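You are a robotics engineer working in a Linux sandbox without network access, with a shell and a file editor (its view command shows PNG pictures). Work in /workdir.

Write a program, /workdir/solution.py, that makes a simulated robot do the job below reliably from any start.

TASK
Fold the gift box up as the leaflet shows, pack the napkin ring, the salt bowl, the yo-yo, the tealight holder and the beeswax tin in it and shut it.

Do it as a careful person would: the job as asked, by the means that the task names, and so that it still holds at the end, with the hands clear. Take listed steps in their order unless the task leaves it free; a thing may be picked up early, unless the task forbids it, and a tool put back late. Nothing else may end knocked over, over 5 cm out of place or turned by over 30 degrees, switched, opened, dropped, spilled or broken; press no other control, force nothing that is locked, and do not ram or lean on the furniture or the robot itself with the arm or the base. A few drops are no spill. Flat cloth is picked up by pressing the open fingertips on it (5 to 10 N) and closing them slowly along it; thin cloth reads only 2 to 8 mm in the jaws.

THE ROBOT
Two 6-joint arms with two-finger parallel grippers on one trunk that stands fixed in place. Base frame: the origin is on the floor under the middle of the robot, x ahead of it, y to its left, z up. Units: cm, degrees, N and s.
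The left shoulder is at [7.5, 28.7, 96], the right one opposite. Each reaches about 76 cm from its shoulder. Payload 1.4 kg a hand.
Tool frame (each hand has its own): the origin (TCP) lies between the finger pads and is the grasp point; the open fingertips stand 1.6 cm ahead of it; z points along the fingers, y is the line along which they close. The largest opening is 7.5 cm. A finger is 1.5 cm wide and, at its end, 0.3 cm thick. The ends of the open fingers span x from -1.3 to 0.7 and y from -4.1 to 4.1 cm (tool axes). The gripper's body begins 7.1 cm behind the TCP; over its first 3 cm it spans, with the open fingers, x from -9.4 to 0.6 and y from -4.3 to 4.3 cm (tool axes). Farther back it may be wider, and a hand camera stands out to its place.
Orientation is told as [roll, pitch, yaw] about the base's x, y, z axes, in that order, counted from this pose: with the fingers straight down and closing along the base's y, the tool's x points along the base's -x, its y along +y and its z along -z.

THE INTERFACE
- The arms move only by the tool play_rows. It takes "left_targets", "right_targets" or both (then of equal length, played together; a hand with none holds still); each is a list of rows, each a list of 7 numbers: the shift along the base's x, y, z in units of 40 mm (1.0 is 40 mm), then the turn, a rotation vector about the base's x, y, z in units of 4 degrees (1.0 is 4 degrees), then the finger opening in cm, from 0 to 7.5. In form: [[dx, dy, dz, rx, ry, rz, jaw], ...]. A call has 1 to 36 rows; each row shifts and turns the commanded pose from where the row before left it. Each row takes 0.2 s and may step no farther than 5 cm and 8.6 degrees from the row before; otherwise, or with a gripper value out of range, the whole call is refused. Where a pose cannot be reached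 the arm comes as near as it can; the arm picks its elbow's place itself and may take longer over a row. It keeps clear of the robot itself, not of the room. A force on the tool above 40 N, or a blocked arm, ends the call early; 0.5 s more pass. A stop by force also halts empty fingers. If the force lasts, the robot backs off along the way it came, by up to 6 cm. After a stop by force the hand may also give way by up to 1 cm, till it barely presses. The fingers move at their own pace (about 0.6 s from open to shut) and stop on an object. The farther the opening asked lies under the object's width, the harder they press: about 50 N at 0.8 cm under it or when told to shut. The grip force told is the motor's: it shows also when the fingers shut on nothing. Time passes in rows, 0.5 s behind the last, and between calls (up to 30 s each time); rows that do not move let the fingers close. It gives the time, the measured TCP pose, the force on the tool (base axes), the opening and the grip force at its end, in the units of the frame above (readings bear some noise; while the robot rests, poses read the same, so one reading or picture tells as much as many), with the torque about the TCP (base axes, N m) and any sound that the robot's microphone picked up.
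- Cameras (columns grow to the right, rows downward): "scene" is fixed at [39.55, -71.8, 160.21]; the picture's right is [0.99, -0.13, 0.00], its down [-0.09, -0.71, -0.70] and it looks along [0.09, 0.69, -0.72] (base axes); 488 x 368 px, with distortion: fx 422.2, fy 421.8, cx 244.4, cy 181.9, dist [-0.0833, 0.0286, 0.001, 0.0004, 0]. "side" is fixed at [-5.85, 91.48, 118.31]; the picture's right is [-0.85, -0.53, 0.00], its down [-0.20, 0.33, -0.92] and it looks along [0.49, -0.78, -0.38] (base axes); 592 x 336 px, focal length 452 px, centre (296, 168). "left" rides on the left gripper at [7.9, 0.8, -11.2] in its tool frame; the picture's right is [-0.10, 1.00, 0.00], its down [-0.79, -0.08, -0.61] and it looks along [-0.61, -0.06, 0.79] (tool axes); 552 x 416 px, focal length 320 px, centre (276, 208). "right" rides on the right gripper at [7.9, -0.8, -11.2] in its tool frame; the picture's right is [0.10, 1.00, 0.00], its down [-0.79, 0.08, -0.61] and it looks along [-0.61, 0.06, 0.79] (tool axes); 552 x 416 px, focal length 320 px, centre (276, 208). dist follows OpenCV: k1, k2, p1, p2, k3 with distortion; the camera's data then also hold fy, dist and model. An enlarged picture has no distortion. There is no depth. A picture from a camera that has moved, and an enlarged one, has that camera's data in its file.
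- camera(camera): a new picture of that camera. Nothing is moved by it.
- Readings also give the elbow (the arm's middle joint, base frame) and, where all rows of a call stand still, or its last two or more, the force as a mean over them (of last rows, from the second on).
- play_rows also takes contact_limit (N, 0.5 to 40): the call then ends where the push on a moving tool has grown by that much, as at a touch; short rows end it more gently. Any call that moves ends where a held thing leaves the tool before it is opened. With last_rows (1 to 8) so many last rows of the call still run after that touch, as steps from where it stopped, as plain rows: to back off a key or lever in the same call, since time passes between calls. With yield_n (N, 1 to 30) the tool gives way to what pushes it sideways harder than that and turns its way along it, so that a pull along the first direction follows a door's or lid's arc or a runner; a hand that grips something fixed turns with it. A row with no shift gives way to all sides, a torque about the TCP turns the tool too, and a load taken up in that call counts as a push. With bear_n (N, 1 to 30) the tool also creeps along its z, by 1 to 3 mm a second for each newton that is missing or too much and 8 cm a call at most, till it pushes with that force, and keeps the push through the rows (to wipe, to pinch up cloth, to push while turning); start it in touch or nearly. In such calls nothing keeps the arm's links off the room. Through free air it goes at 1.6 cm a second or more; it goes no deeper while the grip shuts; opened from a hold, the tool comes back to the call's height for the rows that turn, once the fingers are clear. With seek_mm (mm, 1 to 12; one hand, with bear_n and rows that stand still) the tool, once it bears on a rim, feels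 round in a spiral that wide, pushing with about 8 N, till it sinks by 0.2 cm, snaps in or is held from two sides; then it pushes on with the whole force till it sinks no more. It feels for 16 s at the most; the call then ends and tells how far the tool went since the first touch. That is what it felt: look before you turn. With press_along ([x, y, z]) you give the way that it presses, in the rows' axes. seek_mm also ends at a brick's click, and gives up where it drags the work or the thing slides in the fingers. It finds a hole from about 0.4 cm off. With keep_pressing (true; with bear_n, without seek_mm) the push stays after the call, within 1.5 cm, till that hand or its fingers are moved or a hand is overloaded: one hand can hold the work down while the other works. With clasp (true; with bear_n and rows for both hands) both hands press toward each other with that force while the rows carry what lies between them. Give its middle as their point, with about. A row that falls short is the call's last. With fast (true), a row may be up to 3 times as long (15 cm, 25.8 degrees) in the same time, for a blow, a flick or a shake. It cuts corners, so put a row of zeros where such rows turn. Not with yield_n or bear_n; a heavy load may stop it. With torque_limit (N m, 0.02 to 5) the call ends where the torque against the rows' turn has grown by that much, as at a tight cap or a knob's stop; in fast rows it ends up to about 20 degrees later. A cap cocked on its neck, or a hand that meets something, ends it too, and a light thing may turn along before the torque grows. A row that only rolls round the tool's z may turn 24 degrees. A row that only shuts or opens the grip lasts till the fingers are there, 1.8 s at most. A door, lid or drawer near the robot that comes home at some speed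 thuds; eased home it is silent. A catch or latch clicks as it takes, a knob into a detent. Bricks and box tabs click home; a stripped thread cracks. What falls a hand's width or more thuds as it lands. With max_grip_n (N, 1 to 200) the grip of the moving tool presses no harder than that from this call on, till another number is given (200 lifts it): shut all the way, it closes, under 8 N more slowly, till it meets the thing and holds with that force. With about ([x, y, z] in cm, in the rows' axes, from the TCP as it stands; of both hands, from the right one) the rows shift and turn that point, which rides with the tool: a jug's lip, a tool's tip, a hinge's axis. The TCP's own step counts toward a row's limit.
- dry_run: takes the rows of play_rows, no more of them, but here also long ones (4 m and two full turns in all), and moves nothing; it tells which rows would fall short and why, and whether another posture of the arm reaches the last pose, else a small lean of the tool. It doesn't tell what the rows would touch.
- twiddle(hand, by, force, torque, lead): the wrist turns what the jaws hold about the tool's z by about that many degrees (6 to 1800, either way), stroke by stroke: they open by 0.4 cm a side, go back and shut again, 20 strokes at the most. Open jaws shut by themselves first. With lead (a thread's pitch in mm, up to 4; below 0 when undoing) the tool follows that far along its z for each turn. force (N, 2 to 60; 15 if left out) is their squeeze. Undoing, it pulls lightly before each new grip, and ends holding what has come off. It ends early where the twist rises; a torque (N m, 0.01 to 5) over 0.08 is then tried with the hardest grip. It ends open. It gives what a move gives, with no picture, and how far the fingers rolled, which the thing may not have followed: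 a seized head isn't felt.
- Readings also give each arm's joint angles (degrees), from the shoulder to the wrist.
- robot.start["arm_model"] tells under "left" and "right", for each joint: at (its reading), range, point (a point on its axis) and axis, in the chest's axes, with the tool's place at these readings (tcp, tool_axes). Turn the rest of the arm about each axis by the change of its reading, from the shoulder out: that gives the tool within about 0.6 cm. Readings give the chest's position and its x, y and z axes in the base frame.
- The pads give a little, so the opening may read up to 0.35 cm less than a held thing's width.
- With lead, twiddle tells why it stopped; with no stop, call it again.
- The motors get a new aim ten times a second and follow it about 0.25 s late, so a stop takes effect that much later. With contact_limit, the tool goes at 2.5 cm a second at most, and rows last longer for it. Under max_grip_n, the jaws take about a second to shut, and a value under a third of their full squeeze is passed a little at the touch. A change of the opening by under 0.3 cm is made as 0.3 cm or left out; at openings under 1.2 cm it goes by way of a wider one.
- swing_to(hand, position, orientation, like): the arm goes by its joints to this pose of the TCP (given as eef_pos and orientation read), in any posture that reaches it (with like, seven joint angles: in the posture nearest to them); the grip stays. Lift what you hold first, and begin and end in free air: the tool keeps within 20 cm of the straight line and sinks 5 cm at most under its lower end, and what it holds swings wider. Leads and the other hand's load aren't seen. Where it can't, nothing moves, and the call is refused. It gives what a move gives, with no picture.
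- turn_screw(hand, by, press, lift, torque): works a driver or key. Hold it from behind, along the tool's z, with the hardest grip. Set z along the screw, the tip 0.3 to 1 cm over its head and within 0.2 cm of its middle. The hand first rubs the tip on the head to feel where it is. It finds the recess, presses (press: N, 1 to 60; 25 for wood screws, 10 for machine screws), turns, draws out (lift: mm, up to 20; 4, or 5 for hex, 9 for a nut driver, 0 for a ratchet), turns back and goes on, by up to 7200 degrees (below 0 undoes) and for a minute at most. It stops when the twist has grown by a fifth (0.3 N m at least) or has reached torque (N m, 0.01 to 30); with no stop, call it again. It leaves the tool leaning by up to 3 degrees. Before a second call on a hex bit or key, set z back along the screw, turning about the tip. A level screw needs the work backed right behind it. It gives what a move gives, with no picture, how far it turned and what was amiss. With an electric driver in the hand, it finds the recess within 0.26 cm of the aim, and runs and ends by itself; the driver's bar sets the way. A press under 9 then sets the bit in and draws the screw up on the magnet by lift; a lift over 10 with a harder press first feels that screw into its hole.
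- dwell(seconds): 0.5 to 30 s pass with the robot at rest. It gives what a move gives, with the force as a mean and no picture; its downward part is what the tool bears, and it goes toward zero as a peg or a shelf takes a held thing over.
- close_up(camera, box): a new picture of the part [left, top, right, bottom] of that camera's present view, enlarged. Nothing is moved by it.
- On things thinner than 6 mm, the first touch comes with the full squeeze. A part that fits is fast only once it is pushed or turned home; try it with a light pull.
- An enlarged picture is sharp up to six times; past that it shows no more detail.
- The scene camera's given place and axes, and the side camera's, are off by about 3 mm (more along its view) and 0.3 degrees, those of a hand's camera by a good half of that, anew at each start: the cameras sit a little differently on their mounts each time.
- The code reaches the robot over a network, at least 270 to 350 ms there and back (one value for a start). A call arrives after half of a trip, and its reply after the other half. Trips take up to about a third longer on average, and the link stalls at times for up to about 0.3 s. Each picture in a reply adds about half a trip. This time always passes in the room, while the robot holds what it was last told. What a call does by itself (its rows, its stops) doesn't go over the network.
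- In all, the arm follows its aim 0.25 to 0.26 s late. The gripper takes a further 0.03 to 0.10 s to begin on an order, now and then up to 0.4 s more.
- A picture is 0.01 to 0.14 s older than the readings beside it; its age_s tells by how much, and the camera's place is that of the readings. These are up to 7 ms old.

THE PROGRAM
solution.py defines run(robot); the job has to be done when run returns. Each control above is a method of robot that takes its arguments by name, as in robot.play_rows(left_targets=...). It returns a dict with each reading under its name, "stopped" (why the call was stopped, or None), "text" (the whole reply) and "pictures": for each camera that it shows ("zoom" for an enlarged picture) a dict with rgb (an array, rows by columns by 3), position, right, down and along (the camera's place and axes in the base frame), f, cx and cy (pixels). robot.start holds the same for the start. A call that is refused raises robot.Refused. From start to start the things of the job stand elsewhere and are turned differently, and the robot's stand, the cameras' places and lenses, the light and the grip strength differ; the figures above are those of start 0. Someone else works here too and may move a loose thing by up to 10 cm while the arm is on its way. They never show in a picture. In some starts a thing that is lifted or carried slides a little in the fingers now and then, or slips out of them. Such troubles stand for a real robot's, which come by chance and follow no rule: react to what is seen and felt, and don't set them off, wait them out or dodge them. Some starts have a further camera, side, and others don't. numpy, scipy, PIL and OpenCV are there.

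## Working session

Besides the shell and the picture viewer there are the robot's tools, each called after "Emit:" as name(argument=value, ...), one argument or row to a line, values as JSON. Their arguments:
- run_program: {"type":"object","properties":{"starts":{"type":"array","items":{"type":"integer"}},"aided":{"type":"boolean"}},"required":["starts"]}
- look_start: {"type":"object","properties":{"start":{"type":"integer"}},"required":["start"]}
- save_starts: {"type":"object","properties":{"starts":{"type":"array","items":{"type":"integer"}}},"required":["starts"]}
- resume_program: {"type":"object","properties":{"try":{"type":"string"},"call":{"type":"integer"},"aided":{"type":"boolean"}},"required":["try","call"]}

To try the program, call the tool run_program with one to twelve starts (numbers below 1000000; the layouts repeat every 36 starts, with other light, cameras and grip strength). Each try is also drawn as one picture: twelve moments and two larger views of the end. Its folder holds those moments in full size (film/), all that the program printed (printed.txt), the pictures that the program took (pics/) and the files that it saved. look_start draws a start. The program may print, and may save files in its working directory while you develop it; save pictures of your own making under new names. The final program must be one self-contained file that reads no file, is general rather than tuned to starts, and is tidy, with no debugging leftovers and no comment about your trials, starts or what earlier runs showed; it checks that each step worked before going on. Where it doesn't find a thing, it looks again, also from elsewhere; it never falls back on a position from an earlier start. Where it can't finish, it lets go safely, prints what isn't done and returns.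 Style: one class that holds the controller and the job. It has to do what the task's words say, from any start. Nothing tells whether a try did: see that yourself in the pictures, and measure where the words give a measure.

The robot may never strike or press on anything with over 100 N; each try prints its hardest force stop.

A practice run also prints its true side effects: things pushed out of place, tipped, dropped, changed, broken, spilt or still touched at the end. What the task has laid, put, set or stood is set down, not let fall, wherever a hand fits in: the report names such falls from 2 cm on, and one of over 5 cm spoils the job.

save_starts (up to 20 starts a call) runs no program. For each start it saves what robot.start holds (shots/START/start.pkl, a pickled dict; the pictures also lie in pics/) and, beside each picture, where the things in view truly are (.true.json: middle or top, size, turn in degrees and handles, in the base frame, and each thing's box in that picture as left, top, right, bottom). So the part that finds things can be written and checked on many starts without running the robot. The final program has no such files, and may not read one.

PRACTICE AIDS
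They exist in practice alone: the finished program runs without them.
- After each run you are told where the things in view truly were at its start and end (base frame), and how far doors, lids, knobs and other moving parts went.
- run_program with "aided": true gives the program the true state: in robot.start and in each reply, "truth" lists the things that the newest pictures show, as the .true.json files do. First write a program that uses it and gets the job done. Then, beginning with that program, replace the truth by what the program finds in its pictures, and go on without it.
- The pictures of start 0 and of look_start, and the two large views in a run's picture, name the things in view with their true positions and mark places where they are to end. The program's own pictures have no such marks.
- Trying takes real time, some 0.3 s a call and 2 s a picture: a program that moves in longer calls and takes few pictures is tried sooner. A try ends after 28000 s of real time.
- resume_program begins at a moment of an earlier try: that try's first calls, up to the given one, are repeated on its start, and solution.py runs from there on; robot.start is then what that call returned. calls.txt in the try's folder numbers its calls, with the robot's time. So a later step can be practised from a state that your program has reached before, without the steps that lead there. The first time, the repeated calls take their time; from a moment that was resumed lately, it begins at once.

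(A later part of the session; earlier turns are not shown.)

Emit:
run_program(
  starts=[3024,3027,3030,3033,3036,3039,3042,3045,3048,3051,3054,3057],
)

```text
start 3024: the program ran to its end; ended at 1837 s after 586 calls; force stops 1, the hardest at 40 N; side effects: none; picture: runs/122_start3024/film.png
truly, at the start (base frame, cm): gift box middle [45.5, 22.0, 74.1], turned -27.0 degrees; napkin ring middle [45.6, -28.0, 75.2], turned -80.0 degrees; gift box inside top [45.6, 22.1, 74.3], turned -27.0 degrees; salt bowl middle [46.6, -5.3, 75.2], turned -37.0 degrees; yo-yo middle [57.9, -6.2, 75.2], turned -117.0 degrees; tealight holder middle [55.3, -19.6, 75.2], turned 21.0 degrees; beeswax tin middle [33.1, -21.8, 75.0], turned 81.0 degrees; gift box left front ear middle [29.7, 16.2, 74.1], turned to -0.0 degrees (shut 90.0, open 0.0); gift box inner wall middle [37.6, 6.2, 74.1], turned to 0.0 degrees (shut 90.0, open 0.0); gift box wall top middle [38.8, 8.6, 74.1], turned to -0.0 degrees (shut 90.0, open 0.0); gift box front wall middle [40.1, 11.1, 74.1], turned to -0.0 degrees (shut 90.0, open 0.0); gift box left side middle [35.2, 27.2, 74.1], turned to 0.0 degrees (shut 90.0, open 0.0); gift box right front ear middle [50.4, 5.8, 74.1], turned to -0.0 degrees (shut 90.0, open 0.0); gift box right side middle [55.9, 16.7, 74.1], turned to 0.0 degrees (shut 90.0, open 0.0); gift box left back ear middle [40.6, 38.0, 74.1], turned to 0.0 degrees (shut 90.0, open 0.0); gift box back wall middle [51.0, 32.8, 74.1], turned to -0.0 degrees (shut 90.0, open 0.0)
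truly, at the end (base frame, cm): gift box middle [39.9, -0.1, 74.1], turned 15.0 degrees; napkin ring middle [40.0, -0.1, 75.5], turned -36.0 degrees; gift box inside top [39.9, 0.0, 74.3], turned 15.0 degrees; salt bowl middle [37.0, -5.7, 75.5], turned -37.0 degrees; yo-yo middle [43.3, 5.2, 75.5], turned -101.0 degrees; tealight holder middle [34.6, 2.8, 75.5], turned 15.0 degrees; beeswax tin middle [45.2, -3.0, 75.3], turned 96.0 degrees; gift box left lid wing middle [31.6, -1.9, 77.1], turned to 96.1 degrees (shut 90.0, open 0.0); gift box left side middle [31.1, -2.4, 76.6], turned to 91.1 degrees (shut 90.0, open 0.0); gift box lid middle [39.7, 0.5, 79.0], turned to 92.6 degrees (shut 90.0, open 0.0); gift box left front ear middle [36.3, -10.7, 76.5], turned to 89.6 degrees (shut 90.0, open 0.0); gift box wall top middle [42.3, -9.2, 79.1], turned to 85.3 degrees (shut 90.0, open 0.0); gift box left back ear middle [31.4, 7.3, 76.5], turned to 89.5 degrees (shut 90.0, open 0.0); gift box lid flap middle [42.0, -8.4, 77.0], turned to 87.0 degrees (shut 90.0, open 0.0); gift box inner wall middle [42.2, -8.8, 76.7], turned to 93.8 degrees (shut 90.0, open 0.0); gift box front wall middle [42.3, -9.5, 76.6], turned to 89.4 degrees (shut 90.0, open 0.0)
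truly, parts that move: gift box left front ear turns from 90 (shut) to 0 (open) degrees: -0 at the start, -14.3 to 150.2 on the way, 89.6 at the end; gift box inner wall turns from 90 (shut) to 0 (open) degrees: 0 at the start, 0 to 111.5 on the way, 93.8 at the end; gift box wall top turns from 90 (shut) to 0 (open) degrees: -0 at the start, -0 to 98.3 on the way, 85.3 at the end; gift box front wall turns from 90 (shut) to 0 (open) degrees: -0 at the start, -0 to 90.6 on the way, 89.4 at the end; gift box left side turns from 90 (shut) to 0 (open) degrees: 0 at the start, 0 to 141.4 on the way, 91.1 at the end; gift box right front ear turns from 90 (shut) to 0 (open) degrees: -0 at the start, -7.2 to 151.7 on the way, 89.6 at the end; gift box right side turns from 90 (shut) to 0 (open) degrees: 0 at the start, 0 to 137.8 on the way, 89.6 at the end; gift box left back ear turns from 90 (shut) to 0 (open) degrees: 0 at the start, -14.2 to 153.9 on the way, 89.5 at the end
The box is folded, packed and shut.

start 3027: the program ran to its end; ended at 1844 s after 606 calls; force stops 0; side effects: none; picture: runs/122_start3027/film.png
truly, at the start (base frame, cm): gift box middle [45.0, 17.2, 74.1], turned 21.0 degrees; napkin ring middle [49.1, -24.0, 75.2], turned 84.0 degrees; gift box inside top [44.9, 17.3, 74.3], turned 21.0 degrees; salt bowl middle [37.7, -7.2, 75.2], turned -134.0 degrees; yo-yo middle [47.0, -12.4, 75.2], turned -152.0 degrees; tealight holder middle [28.0, -15.5, 75.2], turned 170.0 degrees; beeswax tin middle [40.9, -22.4, 75.0], turned 94.0 degrees; gift box left side middle [34.1, 13.1, 74.1], turned to 0.0 degrees (shut 90.0, open 0.0); gift box left front ear middle [38.5, 1.6, 74.1], turned to -0.0 degrees (shut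 90.0, open 0.0); gift box left back ear middle [29.9, 24.4, 74.1], turned to 0.0 degrees (shut 90.0, open 0.0); gift box inner wall middle [51.2, 0.7, 74.1], turned to 0.0 degrees (shut 90.0, open 0.0); gift box front wall middle [49.3, 5.8, 74.1], turned to -0.0 degrees (shut 90.0, open 0.0); gift box wall top middle [50.3, 3.2, 74.1], turned to -0.0 degrees (shut 90.0, open 0.0); gift box back wall middle [40.7, 28.5, 74.1], turned to -0.0 degrees (shut 90.0, open 0.0); gift box left lid wing middle [26.6, 35.9, 74.1], turned to 0.0 degrees (shut 90.0, open 0.0); gift box right side middle [55.9, 21.3, 74.1], turned to 0.0 degrees (shut 90.0, open 0.0)
truly, at the end (base frame, cm): gift box middle [40.2, -0.6, 74.1], turned 14.0 degrees; napkin ring middle [40.2, -0.4, 75.5], turned 112.0 degrees; gift box inside top [40.1, -0.5, 74.3], turned 14.0 degrees; salt bowl middle [36.9, -5.9, 75.5], turned -150.0 degrees; yo-yo middle [43.6, 4.9, 75.5], turned -139.0 degrees; tealight holder middle [34.9, 2.6, 75.5], turned 103.0 degrees; beeswax tin middle [45.8, -3.6, 75.3], turned 109.0 degrees; gift box left lid wing middle [31.8, -2.3, 77.2], turned to 96.9 degrees (shut 90.0, open 0.0); gift box left side middle [31.3, -2.8, 76.6], turned to 90.6 degrees (shut 90.0, open 0.0); gift box lid middle [40.0, 0.0, 79.1], turned to 92.1 degrees (shut 90.0, open 0.0); gift box left front ear middle [36.3, -11.2, 76.6], turned to 89.6 degrees (shut 90.0, open 0.0); gift box wall top middle [42.3, -9.7, 79.1], turned to 86.7 degrees (shut 90.0, open 0.0); gift box left back ear middle [31.8, 6.9, 76.6], turned to 90.0 degrees (shut 90.0, open 0.0); gift box lid flap middle [42.2, -8.9, 77.2], turned to 87.4 degrees (shut 90.0, open 0.0); gift box inner wall middle [42.3,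 -9.4, 76.7], turned to 92.5 degrees (shut 90.0, open 0.0); gift box front wall middle [42.4, -10.1, 76.6], turned to 89.4 degrees (shut 90.0, open 0.0)
truly, parts that move: gift box left side turns from 90 (shut) to 0 (open) degrees: 0 at the start, 0 to 140.3 on the way, 90.6 at the end; gift box left front ear turns from 90 (shut) to 0 (open) degrees: -0 at the start, -12 to 152.1 on the way, 89.6 at the end; gift box left back ear turns from 90 (shut) to 0 (open) degrees: 0 at the start, -12 to 156.9 on the way, 90 at the end; gift box inner wall turns from 90 (shut) to 0 (open) degrees: 0 at the start, 0 to 109.6 on the way, 92.5 at the end; gift box front wall turns from 90 (shut) to 0 (open) degrees: -0 at the start, -0 to 90.7 on the way, 89.4 at the end; gift box wall top turns from 90 (shut) to 0 (open) degrees: -0 at the start, -0.1 to 98.1 on the way, 86.7 at the end; gift box back wall turns from 90 (shut) to 0 (open) degrees: -0 at the start, -0.2 to 90.6 on the way, 87.5 at the end; gift box left lid wing turns from 90 (shut) to 0 (open) degrees: 0 at the start, 0 to 163 on the way, 96.9 at the end
The box is folded, packed and shut.

start 3030: the program ran to its end; ended at 1968 s after 624 calls; force stops 0; side effects: none; picture: runs/122_start3030/film.png
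truly, at the start (base frame, cm): gift box middle [45.1, 9.5, 74.1], turned 14.0 degrees; napkin ring middle [31.3, -21.4, 75.2], turned 132.0 degrees; gift box inside top [45.1, 9.6, 74.3], turned 14.0 degrees; salt bowl middle [34.6, -34.3, 75.2], turned -37.0 degrees; yo-yo middle [59.8, -21.9, 75.2], turned 135.0 degrees; tealight holder middle [41.5, -22.6, 75.2], turned 113.0 degrees; beeswax tin middle [57.2, -35.6, 75.0], turned 5.0 degrees; gift box left side middle [33.9, 6.7, 74.1], turned to 0.0 degrees (shut 90.0, open 0.0); gift box left front ear middle [36.8, -5.2, 74.1], turned to -0.0 degrees (shut 90.0, open 0.0); gift box left back ear middle [31.0, 18.4, 74.1], turned to 0.0 degrees (shut 90.0, open 0.0); gift box front wall middle [48.1, -2.3, 74.1], turned to -0.0 degrees (shut 90.0, open 0.0); gift box wall top middle [48.7, -5.0, 74.1], turned to -0.0 degrees (shut 90.0, open 0.0); gift box inner wall middle [49.4, -7.7, 74.1], turned to 0.0 degrees (shut 90.0, open 0.0); gift box back wall middle [42.2, 21.2, 74.1], turned to -0.0 degrees (shut 90.0, open 0.0); gift box left lid wing middle [29.0, 30.2, 74.1], turned to 0.0 degrees (shut 90.0, open 0.0); gift box right side middle [56.4, 12.3, 74.1], turned to 0.0 degrees (shut 90.0, open 0.0)
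truly, at the end (base frame, cm): gift box middle [40.0, 0.3, 74.1], turned 13.0 degrees; napkin ring middle [40.0, 0.5, 75.5], turned 161.0 degrees; gift box inside top [40.0, 0.5, 74.3], turned 13.0 degrees; salt bowl middle [36.8, -4.4, 75.5], turned 6.0 degrees; yo-yo middle [43.2, 5.6, 75.5], turned 164.0 degrees; tealight holder middle [34.2, 3.6, 75.5], turned -167.0 degrees; beeswax tin middle [45.3, -2.7, 75.3], turned 48.0 degrees; gift box left lid wing middle [31.7, -1.2, 77.2], turned to 95.7 degrees (shut 90.0, open 0.0); gift box left side middle [31.2, -1.7, 76.6], turned to 90.8 degrees (shut 90.0, open 0.0); gift box lid middle [39.9, 1.0, 79.2], turned to 91.9 degrees (shut 90.0, open 0.0); gift box wall top middle [42.1, -8.8, 79.1], turned to 85.4 degrees (shut 90.0, open 0.0); gift box left front ear middle [36.1, -10.2, 76.6], turned to 89.6 degrees (shut 90.0, open 0.0); gift box left back ear middle [31.7, 8.0, 76.6], turned to 89.5 degrees (shut 90.0, open 0.0); gift box lid flap middle [41.9, -8.0, 77.3], turned to 87.6 degrees (shut 90.0, open 0.0); gift box inner wall middle [42.0, -8.4, 76.7], turned to 93.7 degrees (shut 90.0, open 0.0); gift box front wall middle [42.2, -9.1, 76.6], turned to 89.4 degrees (shut 90.0, open 0.0)
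truly, parts that move: gift box left side turns from 90 (shut) to 0 (open) degrees: 0 at the start, 0 to 140.9 on the way, 90.8 at the end; gift box left front ear turns from 90 (shut) to 0 (open) degrees: -0 at the start, -13.2 to 151.8 on the way, 89.6 at the end; gift box left back ear turns from 90 (shut) to 0 (open) degrees: 0 at the start, -13.2 to 152.3 on the way, 89.5 at the end; gift box front wall turns from 90 (shut) to 0 (open) degrees: -0 at the start, -0 to 90.8 on the way, 89.4 at the end; gift box wall top turns from 90 (shut) to 0 (open) degrees: -0 at the start, -0 to 98.1 on the way, 85.4 at the end; gift box inner wall turns from 90 (shut) to 0 (open) degrees: 0 at the start, 0 to 110.6 on the way, 93.7 at the end; gift box back wall turns from 90 (shut) to 0 (open) degrees: -0 at the start, -0.1 to 91.3 on the way, 87.4 at the end; gift box left lid wing turns from 90 (shut) to 0 (open) degrees: 0 at the start, 0 to 162.6 on the way, 95.7 at the end
Trouble in folding the left wing: left hand out of reach
The box is folded, packed and shut.

start 3033: the program ran to its end; ended at 335 s after 145 calls; force stops 0; side effects: none; picture: runs/122_start3033/film.png
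truly, at the start (base frame, cm): gift box middle [45.7, 17.9, 74.1], turned -1.0 degrees; napkin ring middle [33.2, -23.1, 75.2], turned -70.0 degrees; gift box inside top [45.7, 18.0, 74.3], turned -1.0 degrees; salt bowl middle [62.1, -20.8, 75.2], turned -47.0 degrees; yo-yo middle [37.2, -13.1, 75.2], turned 24.0 degrees; tealight holder middle [41.7, -26.9, 75.2], turned -87.0 degrees; beeswax tin middle [52.0, -17.2, 75.0], turned -64.0 degrees; gift box left front ear middle [33.9, 5.8, 74.1], turned to -0.0 degrees (shut 90.0, open 0.0); gift box left side middle [34.1, 18.0, 74.1], turned to 0.0 degrees (shut 90.0, open 0.0); gift box front wall middle [45.5, 5.7, 74.1], turned to -0.0 degrees (shut 90.0, open 0.0); gift box wall top middle [45.5, 3.0, 74.1], turned to -0.0 degrees (shut 90.0, open 0.0); gift box inner wall middle [45.4, 0.2, 74.1], turned to 0.0 degrees (shut 90.0, open 0.0); gift box left back ear middle [34.3, 30.1, 74.1], turned to 0.0 degrees (shut 90.0, open 0.0); gift box back wall middle [45.9, 30.0, 74.1], turned to -0.0 degrees (shut 90.0, open 0.0); gift box right front ear middle [57.1, 5.5, 74.1], turned to -0.0 degrees (shut 90.0, open 0.0); gift box right side middle [57.3, 17.7, 74.1], turned to 0.0 degrees (shut 90.0, open 0.0)
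truly, at the end (base frame, cm): gift box middle [45.7, 17.9, 74.1], turned -1.0 degrees; napkin ring middle [33.2, -23.1, 75.2], turned -70.0 degrees; gift box inside top [45.7, 18.0, 74.3], turned -1.0 degrees; salt bowl middle [62.1, -20.8, 75.2], turned -47.0 degrees; yo-yo middle [37.2, -13.1, 75.2], turned 24.0 degrees; tealight holder middle [41.7, -26.9, 75.2], turned -87.0 degrees; beeswax tin middle [52.0, -17.2, 75.0], turned -64.0 degrees; gift box left front ear middle [33.9, 5.8, 74.1], turned to -0.0 degrees (shut 90.0, open 0.0); gift box inner wall middle [45.4, 0.2, 74.1], turned to 0.0 degrees (shut 90.0, open 0.0); gift box wall top middle [45.5, 3.0, 74.1], turned to -0.0 degrees (shut 90.0, open 0.0); gift box front wall middle [45.5, 5.7, 74.1], turned to -0.0 degrees (shut 90.0, open 0.0); gift box left side middle [34.1, 18.0, 74.1], turned to 0.0 degrees (shut 90.0, open 0.0); gift box left lid wing middle [35.4, 42.1, 74.1], turned to 0.0 degrees (shut 90.0, open 0.0); gift box lid flap middle [46.2, 52.7, 74.1], turned to 0.0 degrees (shut 90.0, open 0.0); gift box lid middle [46.0, 41.6, 74.1], turned to 0.0 degrees (shut 90.0, open 0.0); gift box right front ear middle [57.1, 5.5, 74.1], turned to -0.0 degrees (shut 90.0, open 0.0)
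truly, parts that move: gift box left front ear turns from 90 (shut) to 0 (open) degrees: -0 at the start, -0 to -0 on the way, -0 at the end; gift box left side turns from 90 (shut) to 0 (open) degrees: 0 at the start, 0 to 0 on the way, 0 at the end; gift box front wall turns from 90 (shut) to 0 (open) degrees: -0 at the start, -0 to -0 on the way, -0 at the end; gift box wall top turns from 90 (shut) to 0 (open) degrees: -0 at the start, -0 to -0 on the way, -0 at the end; gift box inner wall turns from 90 (shut) to 0 (open) degrees: 0 at the start, 0 to 0 on the way, 0 at the end; gift box left back ear turns from 90 (shut) to 0 (open) degrees: 0 at the start, 0 to 0 on the way, 0 at the end; gift box back wall turns from 90 (shut) to 0 (open) degrees: -0 at the start, -0 to -0 on the way, -0 at the end; gift box right front ear turns from 90 (shut) to 0 (open) degrees: -0 at the start, -0 to -0 on the way, -0 at the end
Trouble in finding the blank: stopped in row 11 (right hand): the arm was blocked
Trouble in finding the blank: stopped in row 11 (right hand): the arm was blocked
Not done: finding the blank, finding the gifts, making room, raising the sides, creasing the left side, creasing the right side, folding the right front ear, folding the right back ear, folding the left front ear, folding the left back ear, folding the front wall, folding the back wall, folding the left wing, folding the right wing, folding the flap, creasing the lid, packing the gifts, shutting the lid

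start 3036: the program ran to its end; ended at 1977 s after 622 calls; force stops 0; side effects: none; picture: runs/122_start3036/film.png
truly, at the start (base frame, cm): gift box middle [46.8, 15.5, 74.1], turned 15.0 degrees; napkin ring middle [35.7, -16.0, 75.2], turned 98.0 degrees; gift box inside top [46.8, 15.7, 74.3], turned 15.0 degrees; salt bowl middle [37.3, -6.2, 75.2], turned 106.0 degrees; yo-yo middle [48.5, -16.5, 75.2], turned -124.0 degrees; tealight holder middle [26.2, -16.0, 75.2], turned -26.0 degrees; beeswax tin middle [55.7, -25.7, 75.0], turned -34.0 degrees; gift box left side middle [35.6, 12.5, 74.1], turned to 0.0 degrees (shut 90.0, open 0.0); gift box left front ear middle [38.8, 0.7, 74.1], turned to -0.0 degrees (shut 90.0, open 0.0); gift box left back ear middle [32.5, 24.1, 74.1], turned to 0.0 degrees (shut 90.0, open 0.0); cork block middle [34.5, -81.0, 75.8], turned -90.0 degrees; wax brush middle [41.0, -81.0, 77.7], turned -90.0 degrees; gift box front wall middle [50.0, 3.8, 74.1], turned to -0.0 degrees (shut 90.0, open 0.0); gift box wall top middle [50.7, 1.1, 74.1], turned to -0.0 degrees (shut 90.0, open 0.0); filler stick middle [47.0, -81.0, 77.1], turned -90.0 degrees; gift box inner wall middle [51.4, -1.5, 74.1], turned to 0.0 degrees (shut 90.0, open 0.0)
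truly, at the end (base frame, cm): gift box middle [40.9, 0.0, 74.1], turned 14.0 degrees; napkin ring middle [40.7, 0.1, 75.5], turned 111.0 degrees; gift box inside top [40.8, 0.2, 74.3], turned 14.0 degrees; salt bowl middle [37.6, -4.8, 75.5], turned 106.0 degrees; yo-yo middle [44.3, 5.7, 75.5], turned -94.0 degrees; tealight holder middle [35.3, 3.2, 75.5], turned -76.0 degrees; beeswax tin middle [46.1, -2.9, 75.3], turned -4.0 degrees; gift box left lid wing middle [32.6, -1.6, 77.3], turned to 97.9 degrees (shut 90.0, open 0.0); gift box left side middle [32.0, -2.2, 76.6], turned to 90.5 degrees (shut 90.0, open 0.0); gift box lid middle [40.7, 0.7, 79.2], turned to 91.8 degrees (shut 90.0, open 0.0); gift box left front ear middle [37.1, -10.5, 76.6], turned to 89.6 degrees (shut 90.0, open 0.0); gift box wall top middle [43.1, -9.0, 79.1], turned to 86.8 degrees (shut 90.0, open 0.0); gift box left back ear middle [32.4, 7.6, 76.6], turned to 89.5 degrees (shut 90.0, open 0.0); gift box lid flap middle [42.9, -8.2, 77.3], turned to 87.8 degrees (shut 90.0, open 0.0); gift box inner wall middle [43.0, -8.7, 76.7], turned to 92.4 degrees (shut 90.0, open 0.0); gift box front wall middle [43.2, -9.4, 76.6], turned to 89.4 degrees (shut 90.0, open 0.0)
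truly, parts that move: gift box left side turns from 90 (shut) to 0 (open) degrees: 0 at the start, 0 to 141.8 on the way, 90.5 at the end; gift box left front ear turns from 90 (shut) to 0 (open) degrees: -0 at the start, -15.3 to 151.2 on the way, 89.6 at the end; gift box left back ear turns from 90 (shut) to 0 (open) degrees: 0 at the start, -15.2 to 151.7 on the way, 89.5 at the end; gift box front wall turns from 90 (shut) to 0 (open) degrees: -0 at the start, -0 to 90.6 on the way, 89.4 at the end; gift box wall top turns from 90 (shut) to 0 (open) degrees: -0 at the start, -0 to 98.5 on the way, 86.8 at the end; gift box inner wall turns from 90 (shut) to 0 (open) degrees: 0 at the start, 0 to 110.3 on the way, 92.4 at the end; gift box back wall turns from 90 (shut) to 0 (open) degrees: -0 at the start, -0.1 to 91.3 on the way, 87.4 at the end; gift box left lid wing turns from 90 (shut) to 0 (open) degrees: 0 at the start, 0 to 164.7 on the way, 97.9 at the end
The box is folded, packed and shut.

start 3039: the program ran to its end; ended at 1944 s after 628 calls; force stops 1, the hardest at 40 N; side effects: none; picture: runs/122_start3039/film.png
truly, at the start (base frame, cm): gift box middle [37.0, 25.4, 74.1], turned 4.0 degrees; napkin ring middle [57.3, -24.6, 75.2], turned -23.0 degrees; gift box inside top [37.0, 25.5, 74.3], turned 4.0 degrees; salt bowl middle [29.8, -3.2, 75.2], turned -19.0 degrees; yo-yo middle [60.8, -7.0, 75.2], turned 13.0 degrees; tealight holder middle [33.6, -22.4, 75.2], turned 132.0 degrees; beeswax tin middle [50.7, -1.0, 75.0], turned -114.0 degrees; gift box left front ear middle [26.3, 12.3, 74.1], turned to -0.0 degrees (shut 90.0, open 0.0); gift box inner wall middle [38.3, 7.8, 74.1], turned to 0.0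 degrees (shut 90.0, open 0.0); gift box wall top middle [38.1, 10.5, 74.1], turned to -0.0 degrees (shut 90.0, open 0.0); gift box front wall middle [37.9, 13.3, 74.1], turned to -0.0 degrees (shut 90.0, open 0.0); gift box left side middle [25.4, 24.5, 74.1], turned to 0.0 degrees (shut 90.0, open 0.0); gift box right front ear middle [49.5, 14.0, 74.1], turned to -0.0 degrees (shut 90.0, open 0.0); gift box left back ear middle [24.5, 36.5, 74.1], turned to 0.0 degrees (shut 90.0, open 0.0); gift box right side middle [48.6, 26.2, 74.1], turned to 0.0 degrees (shut 90.0, open 0.0); gift box back wall middle [36.1, 37.5, 74.1], turned to -0.0 degrees (shut 90.0, open 0.0)
truly, at the end (base frame, cm): gift box middle [40.4, 0.2, 74.1], turned 14.0 degrees; napkin ring middle [40.7, 0.1, 75.5], turned 4.0 degrees; gift box inside top [40.4, 0.3, 74.3], turned 14.0 degrees; salt bowl middle [36.9, -4.5, 75.5], turned -20.0 degrees; yo-yo middle [44.0, 5.8, 75.5], turned 27.0 degrees; tealight holder middle [34.7, 3.4, 75.5], turned -166.0 degrees; beeswax tin middle [46.2, -3.3, 75.3], turned -132.0 degrees; gift box left lid wing middle [32.1, -1.5, 77.2], turned to 97.3 degrees (shut 90.0, open 0.0); gift box left side middle [31.5, -2.0, 76.6], turned to 90.6 degrees (shut 90.0, open 0.0); gift box lid middle [40.2, 0.8, 79.1], turned to 92.2 degrees (shut 90.0, open 0.0); gift box left front ear middle [36.6, -10.4, 76.6], turned to 89.6 degrees (shut 90.0, open 0.0); gift box wall top middle [42.6, -8.9, 79.1], turned to 86.6 degrees (shut 90.0, open 0.0); gift box left back ear middle [32.0, 7.8, 76.6], turned to 89.5 degrees (shut 90.0, open 0.0); gift box lid flap middle [42.4, -8.1, 77.1], turned to 87.4 degrees (shut 90.0, open 0.0); gift box inner wall middle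 [42.5, -8.6, 76.7], turned to 92.5 degrees (shut 90.0, open 0.0); gift box front wall middle [42.7, -9.3, 76.6], turned to 89.4 degrees (shut 90.0, open 0.0)
truly, parts that move: gift box left front ear turns from 90 (shut) to 0 (open) degrees: -0 at the start, -12.3 to 149.7 on the way, 89.6 at the end; gift box inner wall turns from 90 (shut) to 0 (open) degrees: 0 at the start, 0 to 110.1 on the way, 92.5 at the end; gift box wall top turns from 90 (shut) to 0 (open) degrees: -0 at the start, -0 to 98.2 on the way, 86.6 at the end; gift box front wall turns from 90 (shut) to 0 (open) degrees: -0 at the start, -0 to 90.6 on the way, 89.4 at the end; gift box left side turns from 90 (shut) to 0 (open) degrees: 0 at the start, 0 to 140.4 on the way, 90.6 at the end; gift box right front ear turns from 90 (shut) to 0 (open) degrees: -0 at the start, -7.9 to 148.2 on the way, 89.6 at the end; gift box left back ear turns from 90 (shut) to 0 (open) degrees: 0 at the start, -12.3 to 148.7 on the way, 89.5 at the end; gift box right side turns from 90 (shut) to 0 (open) degrees: 0 at the start, 0 to 138.3 on the way, 89.6 at the end
The box is folded, packed and shut.

start 3042: the program ran to its end; ended at 1871 s after 592 calls; force stops 3, the hardest at 40 N; side effects: none; picture: runs/122_start3042/film.png
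truly, at the start (base frame, cm): gift box middle [45.3, 13.0, 74.1], turned 29.0 degrees; napkin ring middle [28.5, -24.5, 75.2], turned -109.0 degrees; gift box inside top [45.2, 13.1, 74.3], turned 29.0 degrees; salt bowl middle [59.3, -20.6, 75.2], turned 168.0 degrees; yo-yo middle [35.0, -14.3, 75.2], turned 120.0 degrees; tealight holder middle [49.4, -33.3, 75.2], turned 11.0 degrees; beeswax tin middle [36.8, -28.0, 75.0], turned -48.0 degrees; gift box left side middle [35.2, 7.3, 74.1], turned to 0.0 degrees (shut 90.0, open 0.0); gift box left back ear middle [29.3, 17.9, 74.1], turned to 0.0 degrees (shut 90.0, open 0.0); gift box left front ear middle [41.2, -3.4, 74.1], turned to -0.0 degrees (shut 90.0, open 0.0); gift box back wall middle [39.4, 23.6, 74.1], turned to -0.0 degrees (shut 90.0, open 0.0); gift box front wall middle [51.2, 2.4, 74.1], turned to -0.0 degrees (shut 90.0, open 0.0); gift box left lid wing middle [24.3, 28.8, 74.1], turned to 0.0 degrees (shut 90.0, open 0.0); gift box wall top middle [52.6, 0.0, 74.1], turned to -0.0 degrees (shut 90.0, open 0.0); gift box inner wall middle [53.9, -2.4, 74.1], turned to 0.0 degrees (shut 90.0, open 0.0); gift box lid middle [33.8, 33.7, 74.1], turned to 0.0 degrees (shut 90.0, open 0.0)
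truly, at the end (base frame, cm): gift box middle [40.3, 0.0, 74.1], turned 14.0 degrees; napkin ring middle [40.2, 0.2, 75.5], turned -80.0 degrees; gift box inside top [40.3, 0.1, 74.3], turned 14.0 degrees; salt bowl middle [37.1, -4.9, 75.5], turned -163.0 degrees; yo-yo middle [43.8, 5.5, 75.5], turned 134.0 degrees; tealight holder middle [34.7, 3.2, 75.5], turned 104.0 degrees; beeswax tin middle [45.6, -2.8, 75.3], turned -18.0 degrees; gift box left lid wing middle [32.0, -1.7, 77.3], turned to 95.8 degrees (shut 90.0, open 0.0); gift box left side middle [31.5, -2.2, 76.6], turned to 90.9 degrees (shut 90.0, open 0.0); gift box lid middle [40.2, 0.7, 79.2], turned to 91.9 degrees (shut 90.0, open 0.0); gift box wall top middle [42.6, -9.1, 79.1], turned to 85.7 degrees (shut 90.0, open 0.0); gift box left front ear middle [36.6, -10.6, 76.6], turned to 89.6 degrees (shut 90.0, open 0.0); gift box left back ear middle [31.9, 7.5, 76.6], turned to 89.5 degrees (shut 90.0, open 0.0); gift box lid flap middle [42.4, -8.3, 77.3], turned to 87.6 degrees (shut 90.0, open 0.0); gift box inner wall middle [42.5, -8.7, 76.7], turned to 93.5 degrees (shut 90.0, open 0.0); gift box front wall middle [42.7, -9.4, 76.6], turned to 89.4 degrees (shut 90.0, open 0.0)
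truly, parts that move: gift box left side turns from 90 (shut) to 0 (open) degrees: 0 at the start, 0 to 140.6 on the way, 90.9 at the end; gift box left back ear turns from 90 (shut) to 0 (open) degrees: 0 at the start, -12.6 to 153.8 on the way, 89.5 at the end; gift box left front ear turns from 90 (shut) to 0 (open) degrees: -0 at the start, -12.6 to 145.1 on the way, 89.6 at the end; gift box back wall turns from 90 (shut) to 0 (open) degrees: -0 at the start, -0.1 to 91.4 on the way, 87.4 at the end; gift box front wall turns from 90 (shut) to 0 (open) degrees: -0 at the start, -0 to 90.7 on the way, 89.4 at the end; gift box left lid wing turns from 90 (shut) to 0 (open) degrees: 0 at the start, 0 to 162.9 on the way, 95.8 at the end; gift box wall top turns from 90 (shut) to 0 (open) degrees: -0 at the start, -0 to 97.8 on the way, 85.7 at the end; gift box inner wall turns from 90 (shut) to 0 (open) degrees: 0 at the start, 0 to 110.8 on the way, 93.5 at the end
The box is folded, packed and shut.

start 3045: the program ran to its end; ended at 2012 s after 624 calls; force stops 2, the hardest at 40 N; side effects: none; picture: runs/122_start3045/film.png
truly, at the start (base frame, cm): gift box middle [48.9, 20.9, 74.1], turned 6.0 degrees; napkin ring middle [43.7, -16.4, 75.2], turned -13.0 degrees; gift box inside top [48.9, 21.1, 74.3], turned 6.0 degrees; salt bowl middle [35.1, -3.2, 75.2], turned -103.0 degrees; yo-yo middle [35.6, -25.8, 75.2], turned -103.0 degrees; tealight holder middle [59.1, -14.3, 75.2], turned 176.0 degrees; beeswax tin middle [56.0, -28.2, 75.0], turned -56.0 degrees; gift box left front ear middle [38.6, 7.5, 74.1], turned to -0.0 degrees (shut 90.0, open 0.0); gift box left side middle [37.3, 19.7, 74.1], turned to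 0.0 degrees (shut 90.0, open 0.0); gift box front wall middle [50.1, 8.8, 74.1], turned to -0.0 degrees (shut 90.0, open 0.0); gift box wall top middle [50.4, 6.0, 74.1], turned to -0.0 degrees (shut 90.0, open 0.0); gift box inner wall middle [50.7, 3.3, 74.1], turned to 0.0 degrees (shut 90.0, open 0.0); gift box left back ear middle [36.1, 31.7, 74.1], turned to 0.0 degrees (shut 90.0, open 0.0); gift box back wall middle [47.6, 32.9, 74.1], turned to -0.0 degrees (shut 90.0, open 0.0); gift box right front ear middle [61.7, 9.9, 74.1], turned to -0.0 degrees (shut 90.0, open 0.0); gift box right side middle [60.4, 22.1, 74.1], turned to 0.0 degrees (shut 90.0, open 0.0)
truly, at the end (base frame, cm): gift box middle [39.1, 0.2, 74.1], turned 14.0 degrees; napkin ring middle [39.1, 0.4, 75.5], turned 15.0 degrees; gift box inside top [39.1, 0.4, 74.3], turned 14.0 degrees; salt bowl middle [35.8, -4.6, 75.5], turned -119.0 degrees; yo-yo middle [42.7, 6.0, 75.5], turned -73.0 degrees; tealight holder middle [33.6, 3.4, 75.5], turned -166.0 degrees; beeswax tin middle [44.1, -2.6, 75.3], turned -27.0 degrees; gift box left lid wing middle [30.9, -1.4, 77.2], turned to 97.8 degrees (shut 90.0, open 0.0); gift box left side middle [30.3, -1.9, 76.6], turned to 90.8 degrees (shut 90.0, open 0.0); gift box lid middle [39.0, 0.9, 79.1], turned to 92.0 degrees (shut 90.0, open 0.0); gift box wall top middle [41.4, -8.9, 79.1], turned to 85.7 degrees (shut 90.0, open 0.0); gift box left front ear middle [35.4, -10.3, 76.6], turned to 89.6 degrees (shut 90.0, open 0.0); gift box left back ear middle [30.7, 7.8, 76.6], turned to 89.5 degrees (shut 90.0, open 0.0); gift box lid flap middle [41.2, -8.1, 77.2], turned to 87.6 degrees (shut 90.0, open 0.0); gift box inner wall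 middle [41.3, -8.5, 76.7], turned to 93.5 degrees (shut 90.0, open 0.0); gift box front wall middle [41.5, -9.2, 76.6], turned to 89.4 degrees (shut 90.0, open 0.0)
truly, parts that move: gift box left front ear turns from 90 (shut) to 0 (open) degrees: -0 at the start, -10.7 to 152.4 on the way, 89.6 at the end; gift box left side turns from 90 (shut) to 0 (open) degrees: 0 at the start, 0 to 139.7 on the way, 90.8 at the end; gift box front wall turns from 90 (shut) to 0 (open) degrees: -0 at the start, -0 to 90.7 on the way, 89.4 at the end; gift box wall top turns from 90 (shut) to 0 (open) degrees: -0 at the start, -0 to 97.8 on the way, 85.7 at the end; gift box inner wall turns from 90 (shut) to 0 (open) degrees: 0 at the start, 0 to 110.8 on the way, 93.5 at the end; gift box left back ear turns from 90 (shut) to 0 (open) degrees: 0 at the start, -10.7 to 150.4 on the way, 89.5 at the end; gift box back wall turns from 90 (shut) to 0 (open) degrees: -0 at the start, -0.2 to 91.1 on the way, 87.4 at the end; gift box right front ear turns from 90 (shut) to 0 (open) degrees: -0 at the start, -8.4 to 151.6 on the way, 89.6 at the end
The box is folded, packed and shut.

start 3048: the program ran to its end; ended at 1815 s after 574 calls; force stops 1, the hardest at 40 N; side effects: none; picture: runs/122_start3048/film.png
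truly, at the start (base frame, cm): gift box middle [43.6, 18.4, 74.1], turned 18.0 degrees; napkin ring middle [32.5, -9.6, 75.2], turned -52.0 degrees; gift box inside top [43.6, 18.6, 74.3], turned 18.0 degrees; salt bowl middle [43.4, -10.9, 75.2], turned 81.0 degrees; yo-yo middle [60.6, -17.1, 75.2], turned 78.0 degrees; tealight holder middle [43.4, -35.0, 75.2], turned -36.0 degrees; beeswax tin middle [41.1, -25.7, 75.0], turned 131.0 degrees; gift box left side middle [32.5, 14.9, 74.1], turned to 0.0 degrees (shut 90.0, open 0.0); gift box left front ear middle [36.3, 3.2, 74.1], turned to -0.0 degrees (shut 90.0, open 0.0); gift box left back ear middle [28.9, 26.4, 74.1], turned to 0.0 degrees (shut 90.0, open 0.0); gift box front wall middle [47.3, 6.9, 74.1], turned to -0.0 degrees (shut 90.0, open 0.0); gift box inner wall middle [49.0, 1.6, 74.1], turned to 0.0 degrees (shut 90.0, open 0.0); gift box wall top middle [48.1, 4.2, 74.1], turned to -0.0 degrees (shut 90.0, open 0.0); gift box back wall middle [39.9, 30.0, 74.1], turned to -0.0 degrees (shut 90.0, open 0.0); gift box right side middle [54.7, 21.9, 74.1], turned to 0.0 degrees (shut 90.0, open 0.0); gift box left lid wing middle [26.2, 38.1, 74.1], turned to 0.0 degrees (shut 90.0, open 0.0)
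truly, at the end (base frame, cm): gift box middle [41.0, -0.6, 74.1], turned 14.0 degrees; napkin ring middle [41.3, -0.9, 75.5], turned -69.0 degrees; gift box inside top [41.0, -0.5, 74.3], turned 14.0 degrees; salt bowl middle [37.8, -6.0, 75.5], turned 94.0 degrees; yo-yo middle [44.3, 4.7, 75.5], turned 107.0 degrees; tealight holder middle [35.5, 2.4, 75.5], turned 14.0 degrees; beeswax tin middle [46.2, -3.8, 75.3], turned 161.0 degrees; gift box left lid wing middle [32.7, -2.3, 77.2], turned to 96.7 degrees (shut 90.0, open 0.0); gift box left side middle [32.1, -2.8, 76.6], turned to 89.9 degrees (shut 90.0, open 0.0); gift box lid middle [40.9, 0.0, 79.1], turned to 92.3 degrees (shut 90.0, open 0.0); gift box left front ear middle [37.2, -11.2, 76.6], turned to 89.6 degrees (shut 90.0, open 0.0); gift box wall top middle [43.3, -9.7, 79.1], turned to 86.2 degrees (shut 90.0, open 0.0); gift box left back ear middle [32.6, 6.9, 76.6], turned to 89.4 degrees (shut 90.0, open 0.0); gift box lid flap middle [43.1, -8.9, 77.1], turned to 87.3 degrees (shut 90.0, open 0.0); gift box inner wall middle [43.2, -9.4, 76.7], turned to 93.0 degrees (shut 90.0, open 0.0); gift box front wall middle [43.4, -10.0, 76.6], turned to 89.4 degrees (shut 90.0, open 0.0)
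truly, parts that move: gift box left side turns from 90 (shut) to 0 (open) degrees: 0 at the start, 0 to 141 on the way, 89.9 at the end; gift box left front ear turns from 90 (shut) to 0 (open) degrees: -0 at the start, -13.5 to 145.8 on the way, 89.6 at the end; gift box left back ear turns from 90 (shut) to 0 (open) degrees: 0 at the start, -13.5 to 150.1 on the way, 89.4 at the end; gift box front wall turns from 90 (shut) to 0 (open) degrees: -0 at the start, -0 to 90.6 on the way, 89.4 at the end; gift box inner wall turns from 90 (shut) to 0 (open) degrees: 0 at the start, 0 to 110.4 on the way, 93 at the end; gift box wall top turns from 90 (shut) to 0 (open) degrees: -0 at the start, -0 to 98 on the way, 86.2 at the end; gift box back wall turns from 90 (shut) to 0 (open) degrees: -0 at the start, -0.1 to 91.3 on the way, 87.4 at the end; gift box right side turns from 90 (shut) to 0 (open) degrees: 0 at the start, 0 to 138.1 on the way, 89.6 at the end
The box is folded, packed and shut.

start 3051: the program ran to its end; ended at 1997 s after 651 calls; force stops 0; side effects: none; picture: runs/122_start3051/film.png
truly, at the start (base frame, cm): gift box middle [51.7, 22.8, 74.1], turned 18.0 degrees; napkin ring middle [52.0, -4.3, 75.2], turned -154.0 degrees; gift box inside top [51.7, 22.9, 74.3], turned 18.0 degrees; salt bowl middle [62.4, -12.1, 75.2], turned -146.0 degrees; yo-yo middle [64.0, -1.6, 75.2], turned -59.0 degrees; tealight holder middle [42.3, -8.1, 75.2], turned 166.0 degrees; beeswax tin middle [50.2, -16.3, 75.0], turned -108.0 degrees; gift box left side middle [40.6, 19.2, 74.1], turned to 0.0 degrees (shut 90.0, open 0.0); gift box left front ear middle [44.4, 7.5, 74.1], turned to -0.0 degrees (shut 90.0, open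 0.0); gift box left back ear middle [37.0, 30.7, 74.1], turned to 0.0 degrees (shut 90.0, open 0.0); gift box front wall middle [55.4, 11.2, 74.1], turned to -0.0 degrees (shut 90.0, open 0.0); gift box back wall middle [48.0, 34.3, 74.1], turned to -0.0 degrees (shut 90.0, open 0.0); gift box wall top middle [56.3, 8.6, 74.1], turned to -0.0 degrees (shut 90.0, open 0.0); wax pot middle [37.0, -76.0, 76.0], turned -90.0 degrees; gift box inner wall middle [57.1, 5.9, 74.1], turned to 0.0 degrees (shut 90.0, open 0.0); cork block middle [44.5, -76.0, 75.8], turned -90.0 degrees
truly, at the end (base frame, cm): gift box middle [40.7, -0.4, 74.1], turned 14.0 degrees; napkin ring middle [40.6, -0.4, 75.5], turned -141.0 degrees; gift box inside top [40.7, -0.3, 74.3], turned 14.0 degrees; salt bowl middle [37.6, -5.4, 75.5], turned -134.0 degrees; yo-yo middle [44.3, 5.0, 75.5], turned -45.0 degrees; tealight holder middle [34.9, 2.7, 75.5], turned -166.0 degrees; beeswax tin middle [45.9, -3.3, 75.3], turned -93.0 degrees; gift box left lid wing middle [32.4, -2.1, 77.2], turned to 96.7 degrees (shut 90.0, open 0.0); gift box left side middle [31.9, -2.6, 76.6], turned to 90.8 degrees (shut 90.0, open 0.0); gift box lid middle [40.6, 0.3, 79.1], turned to 92.1 degrees (shut 90.0, open 0.0); gift box left front ear middle [36.9, -11.0, 76.6], turned to 89.6 degrees (shut 90.0, open 0.0); gift box wall top middle [42.9, -9.5, 79.1], turned to 86.2 degrees (shut 90.0, open 0.0); gift box left back ear middle [32.3, 7.1, 76.6], turned to 89.5 degrees (shut 90.0, open 0.0); gift box lid flap middle [42.7, -8.7, 77.2], turned to 87.5 degrees (shut 90.0, open 0.0); gift box inner wall middle [42.8, -9.2, 76.7], turned to 93.0 degrees (shut 90.0, open 0.0); gift box front wall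 middle [43.0, -9.9, 76.6], turned to 89.4 degrees (shut 90.0, open 0.0)
truly, parts that move: gift box left side turns from 90 (shut) to 0 (open) degrees: 0 at the start, 0 to 140.4 on the way, 90.8 at the end; gift box left front ear turns from 90 (shut) to 0 (open) degrees: -0 at the start, -12.2 to 147.2 on the way, 89.6 at the end; gift box left back ear turns from 90 (shut) to 0 (open) degrees: 0 at the start, -12.2 to 153.1 on the way, 89.5 at the end; gift box front wall turns from 90 (shut) to 0 (open) degrees: -0 at the start, -0 to 90.6 on the way, 89.4 at the end; gift box back wall turns from 90 (shut) to 0 (open) degrees: -0 at the start, -0.1 to 91.3 on the way, 87.4 at the end; gift box wall top turns from 90 (shut) to 0 (open) degrees: -0 at the start, -0 to 98.2 on the way, 86.2 at the end; gift box inner wall turns from 90 (shut) to 0 (open) degrees: 0 at the start, 0 to 110.4 on the way, 93 at the end; gift box left lid wing turns from 90 (shut) to 0 (open) degrees: 0 at the start, 0 to 164.4 on the way, 96.7 at the end
The box is folded, packed and shut.

start 3054: the program ran to its end; ended at 1923 s after 634 calls; force stops 1, the hardest at 40 N; side effects: none; picture: runs/122_start3054/film.png
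truly, at the start (base frame, cm): gift box middle [52.9, 18.4, 74.1], turned 12.0 degrees; napkin ring middle [63.9, -21.3, 75.2], turned -148.0 degrees; gift box inside top [52.9, 18.6, 74.3], turned 12.0 degrees; salt bowl middle [39.2, -12.2, 75.2], turned 105.0 degrees; yo-yo middle [38.3, -1.4, 75.2], turned -38.0 degrees; tealight holder middle [55.5, -7.9, 75.2], turned -70.0 degrees; beeswax tin middle [45.1, -31.3, 75.0], turned 19.0 degrees; gift box left side middle [41.6, 16.0, 74.1], turned to 0.0 degrees (shut 90.0, open 0.0); gift box left front ear middle [44.1, 4.0, 74.1], turned to -0.0 degrees (shut 90.0, open 0.0); gift box left back ear middle [39.1, 27.8, 74.1], turned to 0.0 degrees (shut 90.0, open 0.0); gift box front wall middle [55.5, 6.5, 74.1], turned to -0.0 degrees (shut 90.0, open 0.0); gift box wall top middle [56.0, 3.8, 74.1], turned to -0.0 degrees (shut 90.0, open 0.0); gift box inner wall middle [56.6, 1.1, 74.1], turned to 0.0 degrees (shut 90.0, open 0.0); gift box back wall middle [50.4, 30.3, 74.1], turned to -0.0 degrees (shut 90.0, open 0.0); gift box left lid wing middle [37.5, 39.7, 74.1], turned to 0.0 degrees (shut 90.0, open 0.0); gift box right side middle [64.3, 20.8, 74.1], turned to 0.0 degrees (shut 90.0, open 0.0)
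truly, at the end (base frame, cm): gift box middle [40.6, -0.7, 74.1], turned 12.0 degrees; napkin ring middle [40.4, -0.6, 75.5], turned -119.0 degrees; gift box inside top [40.6, -0.5, 74.3], turned 12.0 degrees; salt bowl middle [36.7, -5.8, 75.5], turned 117.0 degrees; yo-yo middle [44.1, 4.6, 75.5], turned -40.0 degrees; tealight holder middle [34.9, 2.7, 75.5], turned -78.0 degrees; beeswax tin middle [46.0, -3.8, 75.3], turned 48.0 degrees; gift box left lid wing middle [32.2, -2.1, 77.1], turned to 94.9 degrees (shut 90.0, open 0.0); gift box left side middle [31.7, -2.6, 76.6], turned to 90.2 degrees (shut 90.0, open 0.0); gift box lid middle [40.5, 0.0, 79.0], turned to 92.6 degrees (shut 90.0, open 0.0); gift box left front ear middle [36.6, -11.1, 76.6], turned to 89.6 degrees (shut 90.0, open 0.0); gift box wall top middle [42.7, -9.8, 79.1], turned to 86.9 degrees (shut 90.0, open 0.0); gift box left back ear middle [32.4, 7.1, 76.6], turned to 89.4 degrees (shut 90.0, open 0.0); gift box lid flap middle [42.5, -9.0, 77.0], turned to 87.1 degrees (shut 90.0, open 0.0); gift box inner wall middle [42.6, -9.4, 76.7], turned to 92.3 degrees (shut 90.0, open 0.0); gift box front wall middle [42.7, -10.1, 76.6], turned to 89.4 degrees (shut 90.0, open 0.0)
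truly, parts that move: gift box left side turns from 90 (shut) to 0 (open) degrees: 0 at the start, 0 to 139.9 on the way, 90.2 at the end; gift box left front ear turns from 90 (shut) to 0 (open) degrees: -0 at the start, -11.2 to 149.1 on the way, 89.6 at the end; gift box left back ear turns from 90 (shut) to 0 (open) degrees: 0 at the start, -11.1 to 151 on the way, 89.4 at the end; gift box front wall turns from 90 (shut) to 0 (open) degrees: -0 at the start, -0 to 90.7 on the way, 89.4 at the end; gift box wall top turns from 90 (shut) to 0 (open) degrees: -0 at the start, -0 to 98.3 on the way, 86.9 at the end; gift box inner wall turns from 90 (shut) to 0 (open) degrees: 0 at the start, 0 to 110.3 on the way, 92.3 at the end; gift box back wall turns from 90 (shut) to 0 (open) degrees: -0 at the start, -0.2 to 91.3 on the way, 87.5 at the end; gift box left lid wing turns from 90 (shut) to 0 (open) degrees: 0 at the start, -2.1 to 161.1 on the way, 94.9 at the end
The box is folded, packed and shut.

start 3057: the program ran to its end; ended at 2016 s after 638 calls; force stops 0; side effects: none; picture: runs/122_start3057/film.png
truly, at the start (base frame, cm): gift box middle [46.5, 28.4, 74.1], turned -14.0 degrees; napkin ring middle [55.2, -7.2, 75.2], turned 47.0 degrees; gift box inside top [46.5, 28.6, 74.3], turned -14.0 degrees; salt bowl middle [47.0, -4.1, 75.2], turned 98.0 degrees; yo-yo middle [50.5, -22.4, 75.2], turned 38.0 degrees; tealight holder middle [29.1, -3.9, 75.2], turned -165.0 degrees; beeswax tin middle [57.1, 4.4, 75.0], turned 52.0 degrees; gift box left front ear middle [32.3, 19.3, 74.1], turned to -0.0 degrees (shut 90.0, open 0.0); gift box left side middle [35.2, 31.2, 74.1], turned to 0.0 degrees (shut 90.0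, open 0.0); gift box front wall middle [43.6, 16.6, 74.1], turned to -0.0 degrees (shut 90.0, open 0.0); gift box wall top middle [43.0, 13.9, 74.1], turned to -0.0 degrees (shut 90.0, open 0.0); gift box inner wall middle [42.3, 11.3, 74.1], turned to 0.0 degrees (shut 90.0, open 0.0); gift box left back ear middle [38.1, 42.9, 74.1], turned to 0.0 degrees (shut 90.0, open 0.0); gift box right front ear middle [54.9, 13.8, 74.1], turned to -0.0 degrees (shut 90.0, open 0.0); gift box back wall middle [49.4, 40.2, 74.1], turned to -0.0 degrees (shut 90.0, open 0.0); gift box right side middle [57.8, 25.7, 74.1], turned to 0.0 degrees (shut 90.0, open 0.0)
truly, at the end (base frame, cm): gift box middle [40.6, 0.9, 74.1], turned 14.0 degrees; napkin ring middle [40.7, 0.9, 75.5], turned 76.0 degrees; gift box inside top [40.6, 1.0, 74.3], turned 14.0 degrees; salt bowl middle [37.1, -4.5, 75.5], turned 109.0 degrees; yo-yo middle [44.0, 6.2, 75.5], turned 68.0 degrees; tealight holder middle [34.9, 3.9, 75.5], turned 106.0 degrees; beeswax tin middle [45.9, -1.9, 75.3], turned 51.0 degrees; gift box left lid wing middle [32.3, -0.9, 77.2], turned to 97.1 degrees (shut 90.0, open 0.0); gift box left side middle [31.8, -1.4, 76.6], turned to 91.1 degrees (shut 90.0, open 0.0); gift box lid middle [40.4, 1.6, 79.1], turned to 92.0 degrees (shut 90.0, open 0.0); gift box left front ear middle [37.0, -9.7, 76.5], turned to 89.6 degrees (shut 90.0, open 0.0); gift box wall top middle [43.0, -8.2, 79.1], turned to 87.4 degrees (shut 90.0, open 0.0); gift box left back ear middle [32.1, 8.3, 76.5], turned to 89.5 degrees (shut 90.0, open 0.0); gift box lid flap middle [42.8, -7.4, 77.2], turned to 87.6 degrees (shut 90.0, open 0.0); gift box inner wall middle [42.9, -7.8, 76.7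], turned to 91.8 degrees (shut 90.0, open 0.0); gift box front wall middle [43.0, -8.5, 76.6], turned to 89.4 degrees (shut 90.0, open 0.0)
truly, parts that move: gift box left front ear turns from 90 (shut) to 0 (open) degrees: -0 at the start, -12.4 to 148.1 on the way, 89.6 at the end; gift box left side turns from 90 (shut) to 0 (open) degrees: 0 at the start, 0 to 140.5 on the way, 91.1 at the end; gift box front wall turns from 90 (shut) to 0 (open) degrees: -0 at the start, -0 to 90.6 on the way, 89.4 at the end; gift box wall top turns from 90 (shut) to 0 (open) degrees: -0 at the start, -0 to 96.8 on the way, 87.4 at the end; gift box inner wall turns from 90 (shut) to 0 (open) degrees: 0 at the start, 0 to 107.7 on the way, 91.8 at the end; gift box left back ear turns from 90 (shut) to 0 (open) degrees: 0 at the start, -12.4 to 152 on the way, 89.5 at the end; gift box right front ear turns from 90 (shut) to 0 (open) degrees: -0 at the start, -8.3 to 148.8 on the way, 89.6 at the end; gift box back wall turns from 90 (shut) to 0 (open) degrees: -0 at the start, -0.1 to 89.9 on the way, 87.5 at the end
The box is folded, packed and shut.
```

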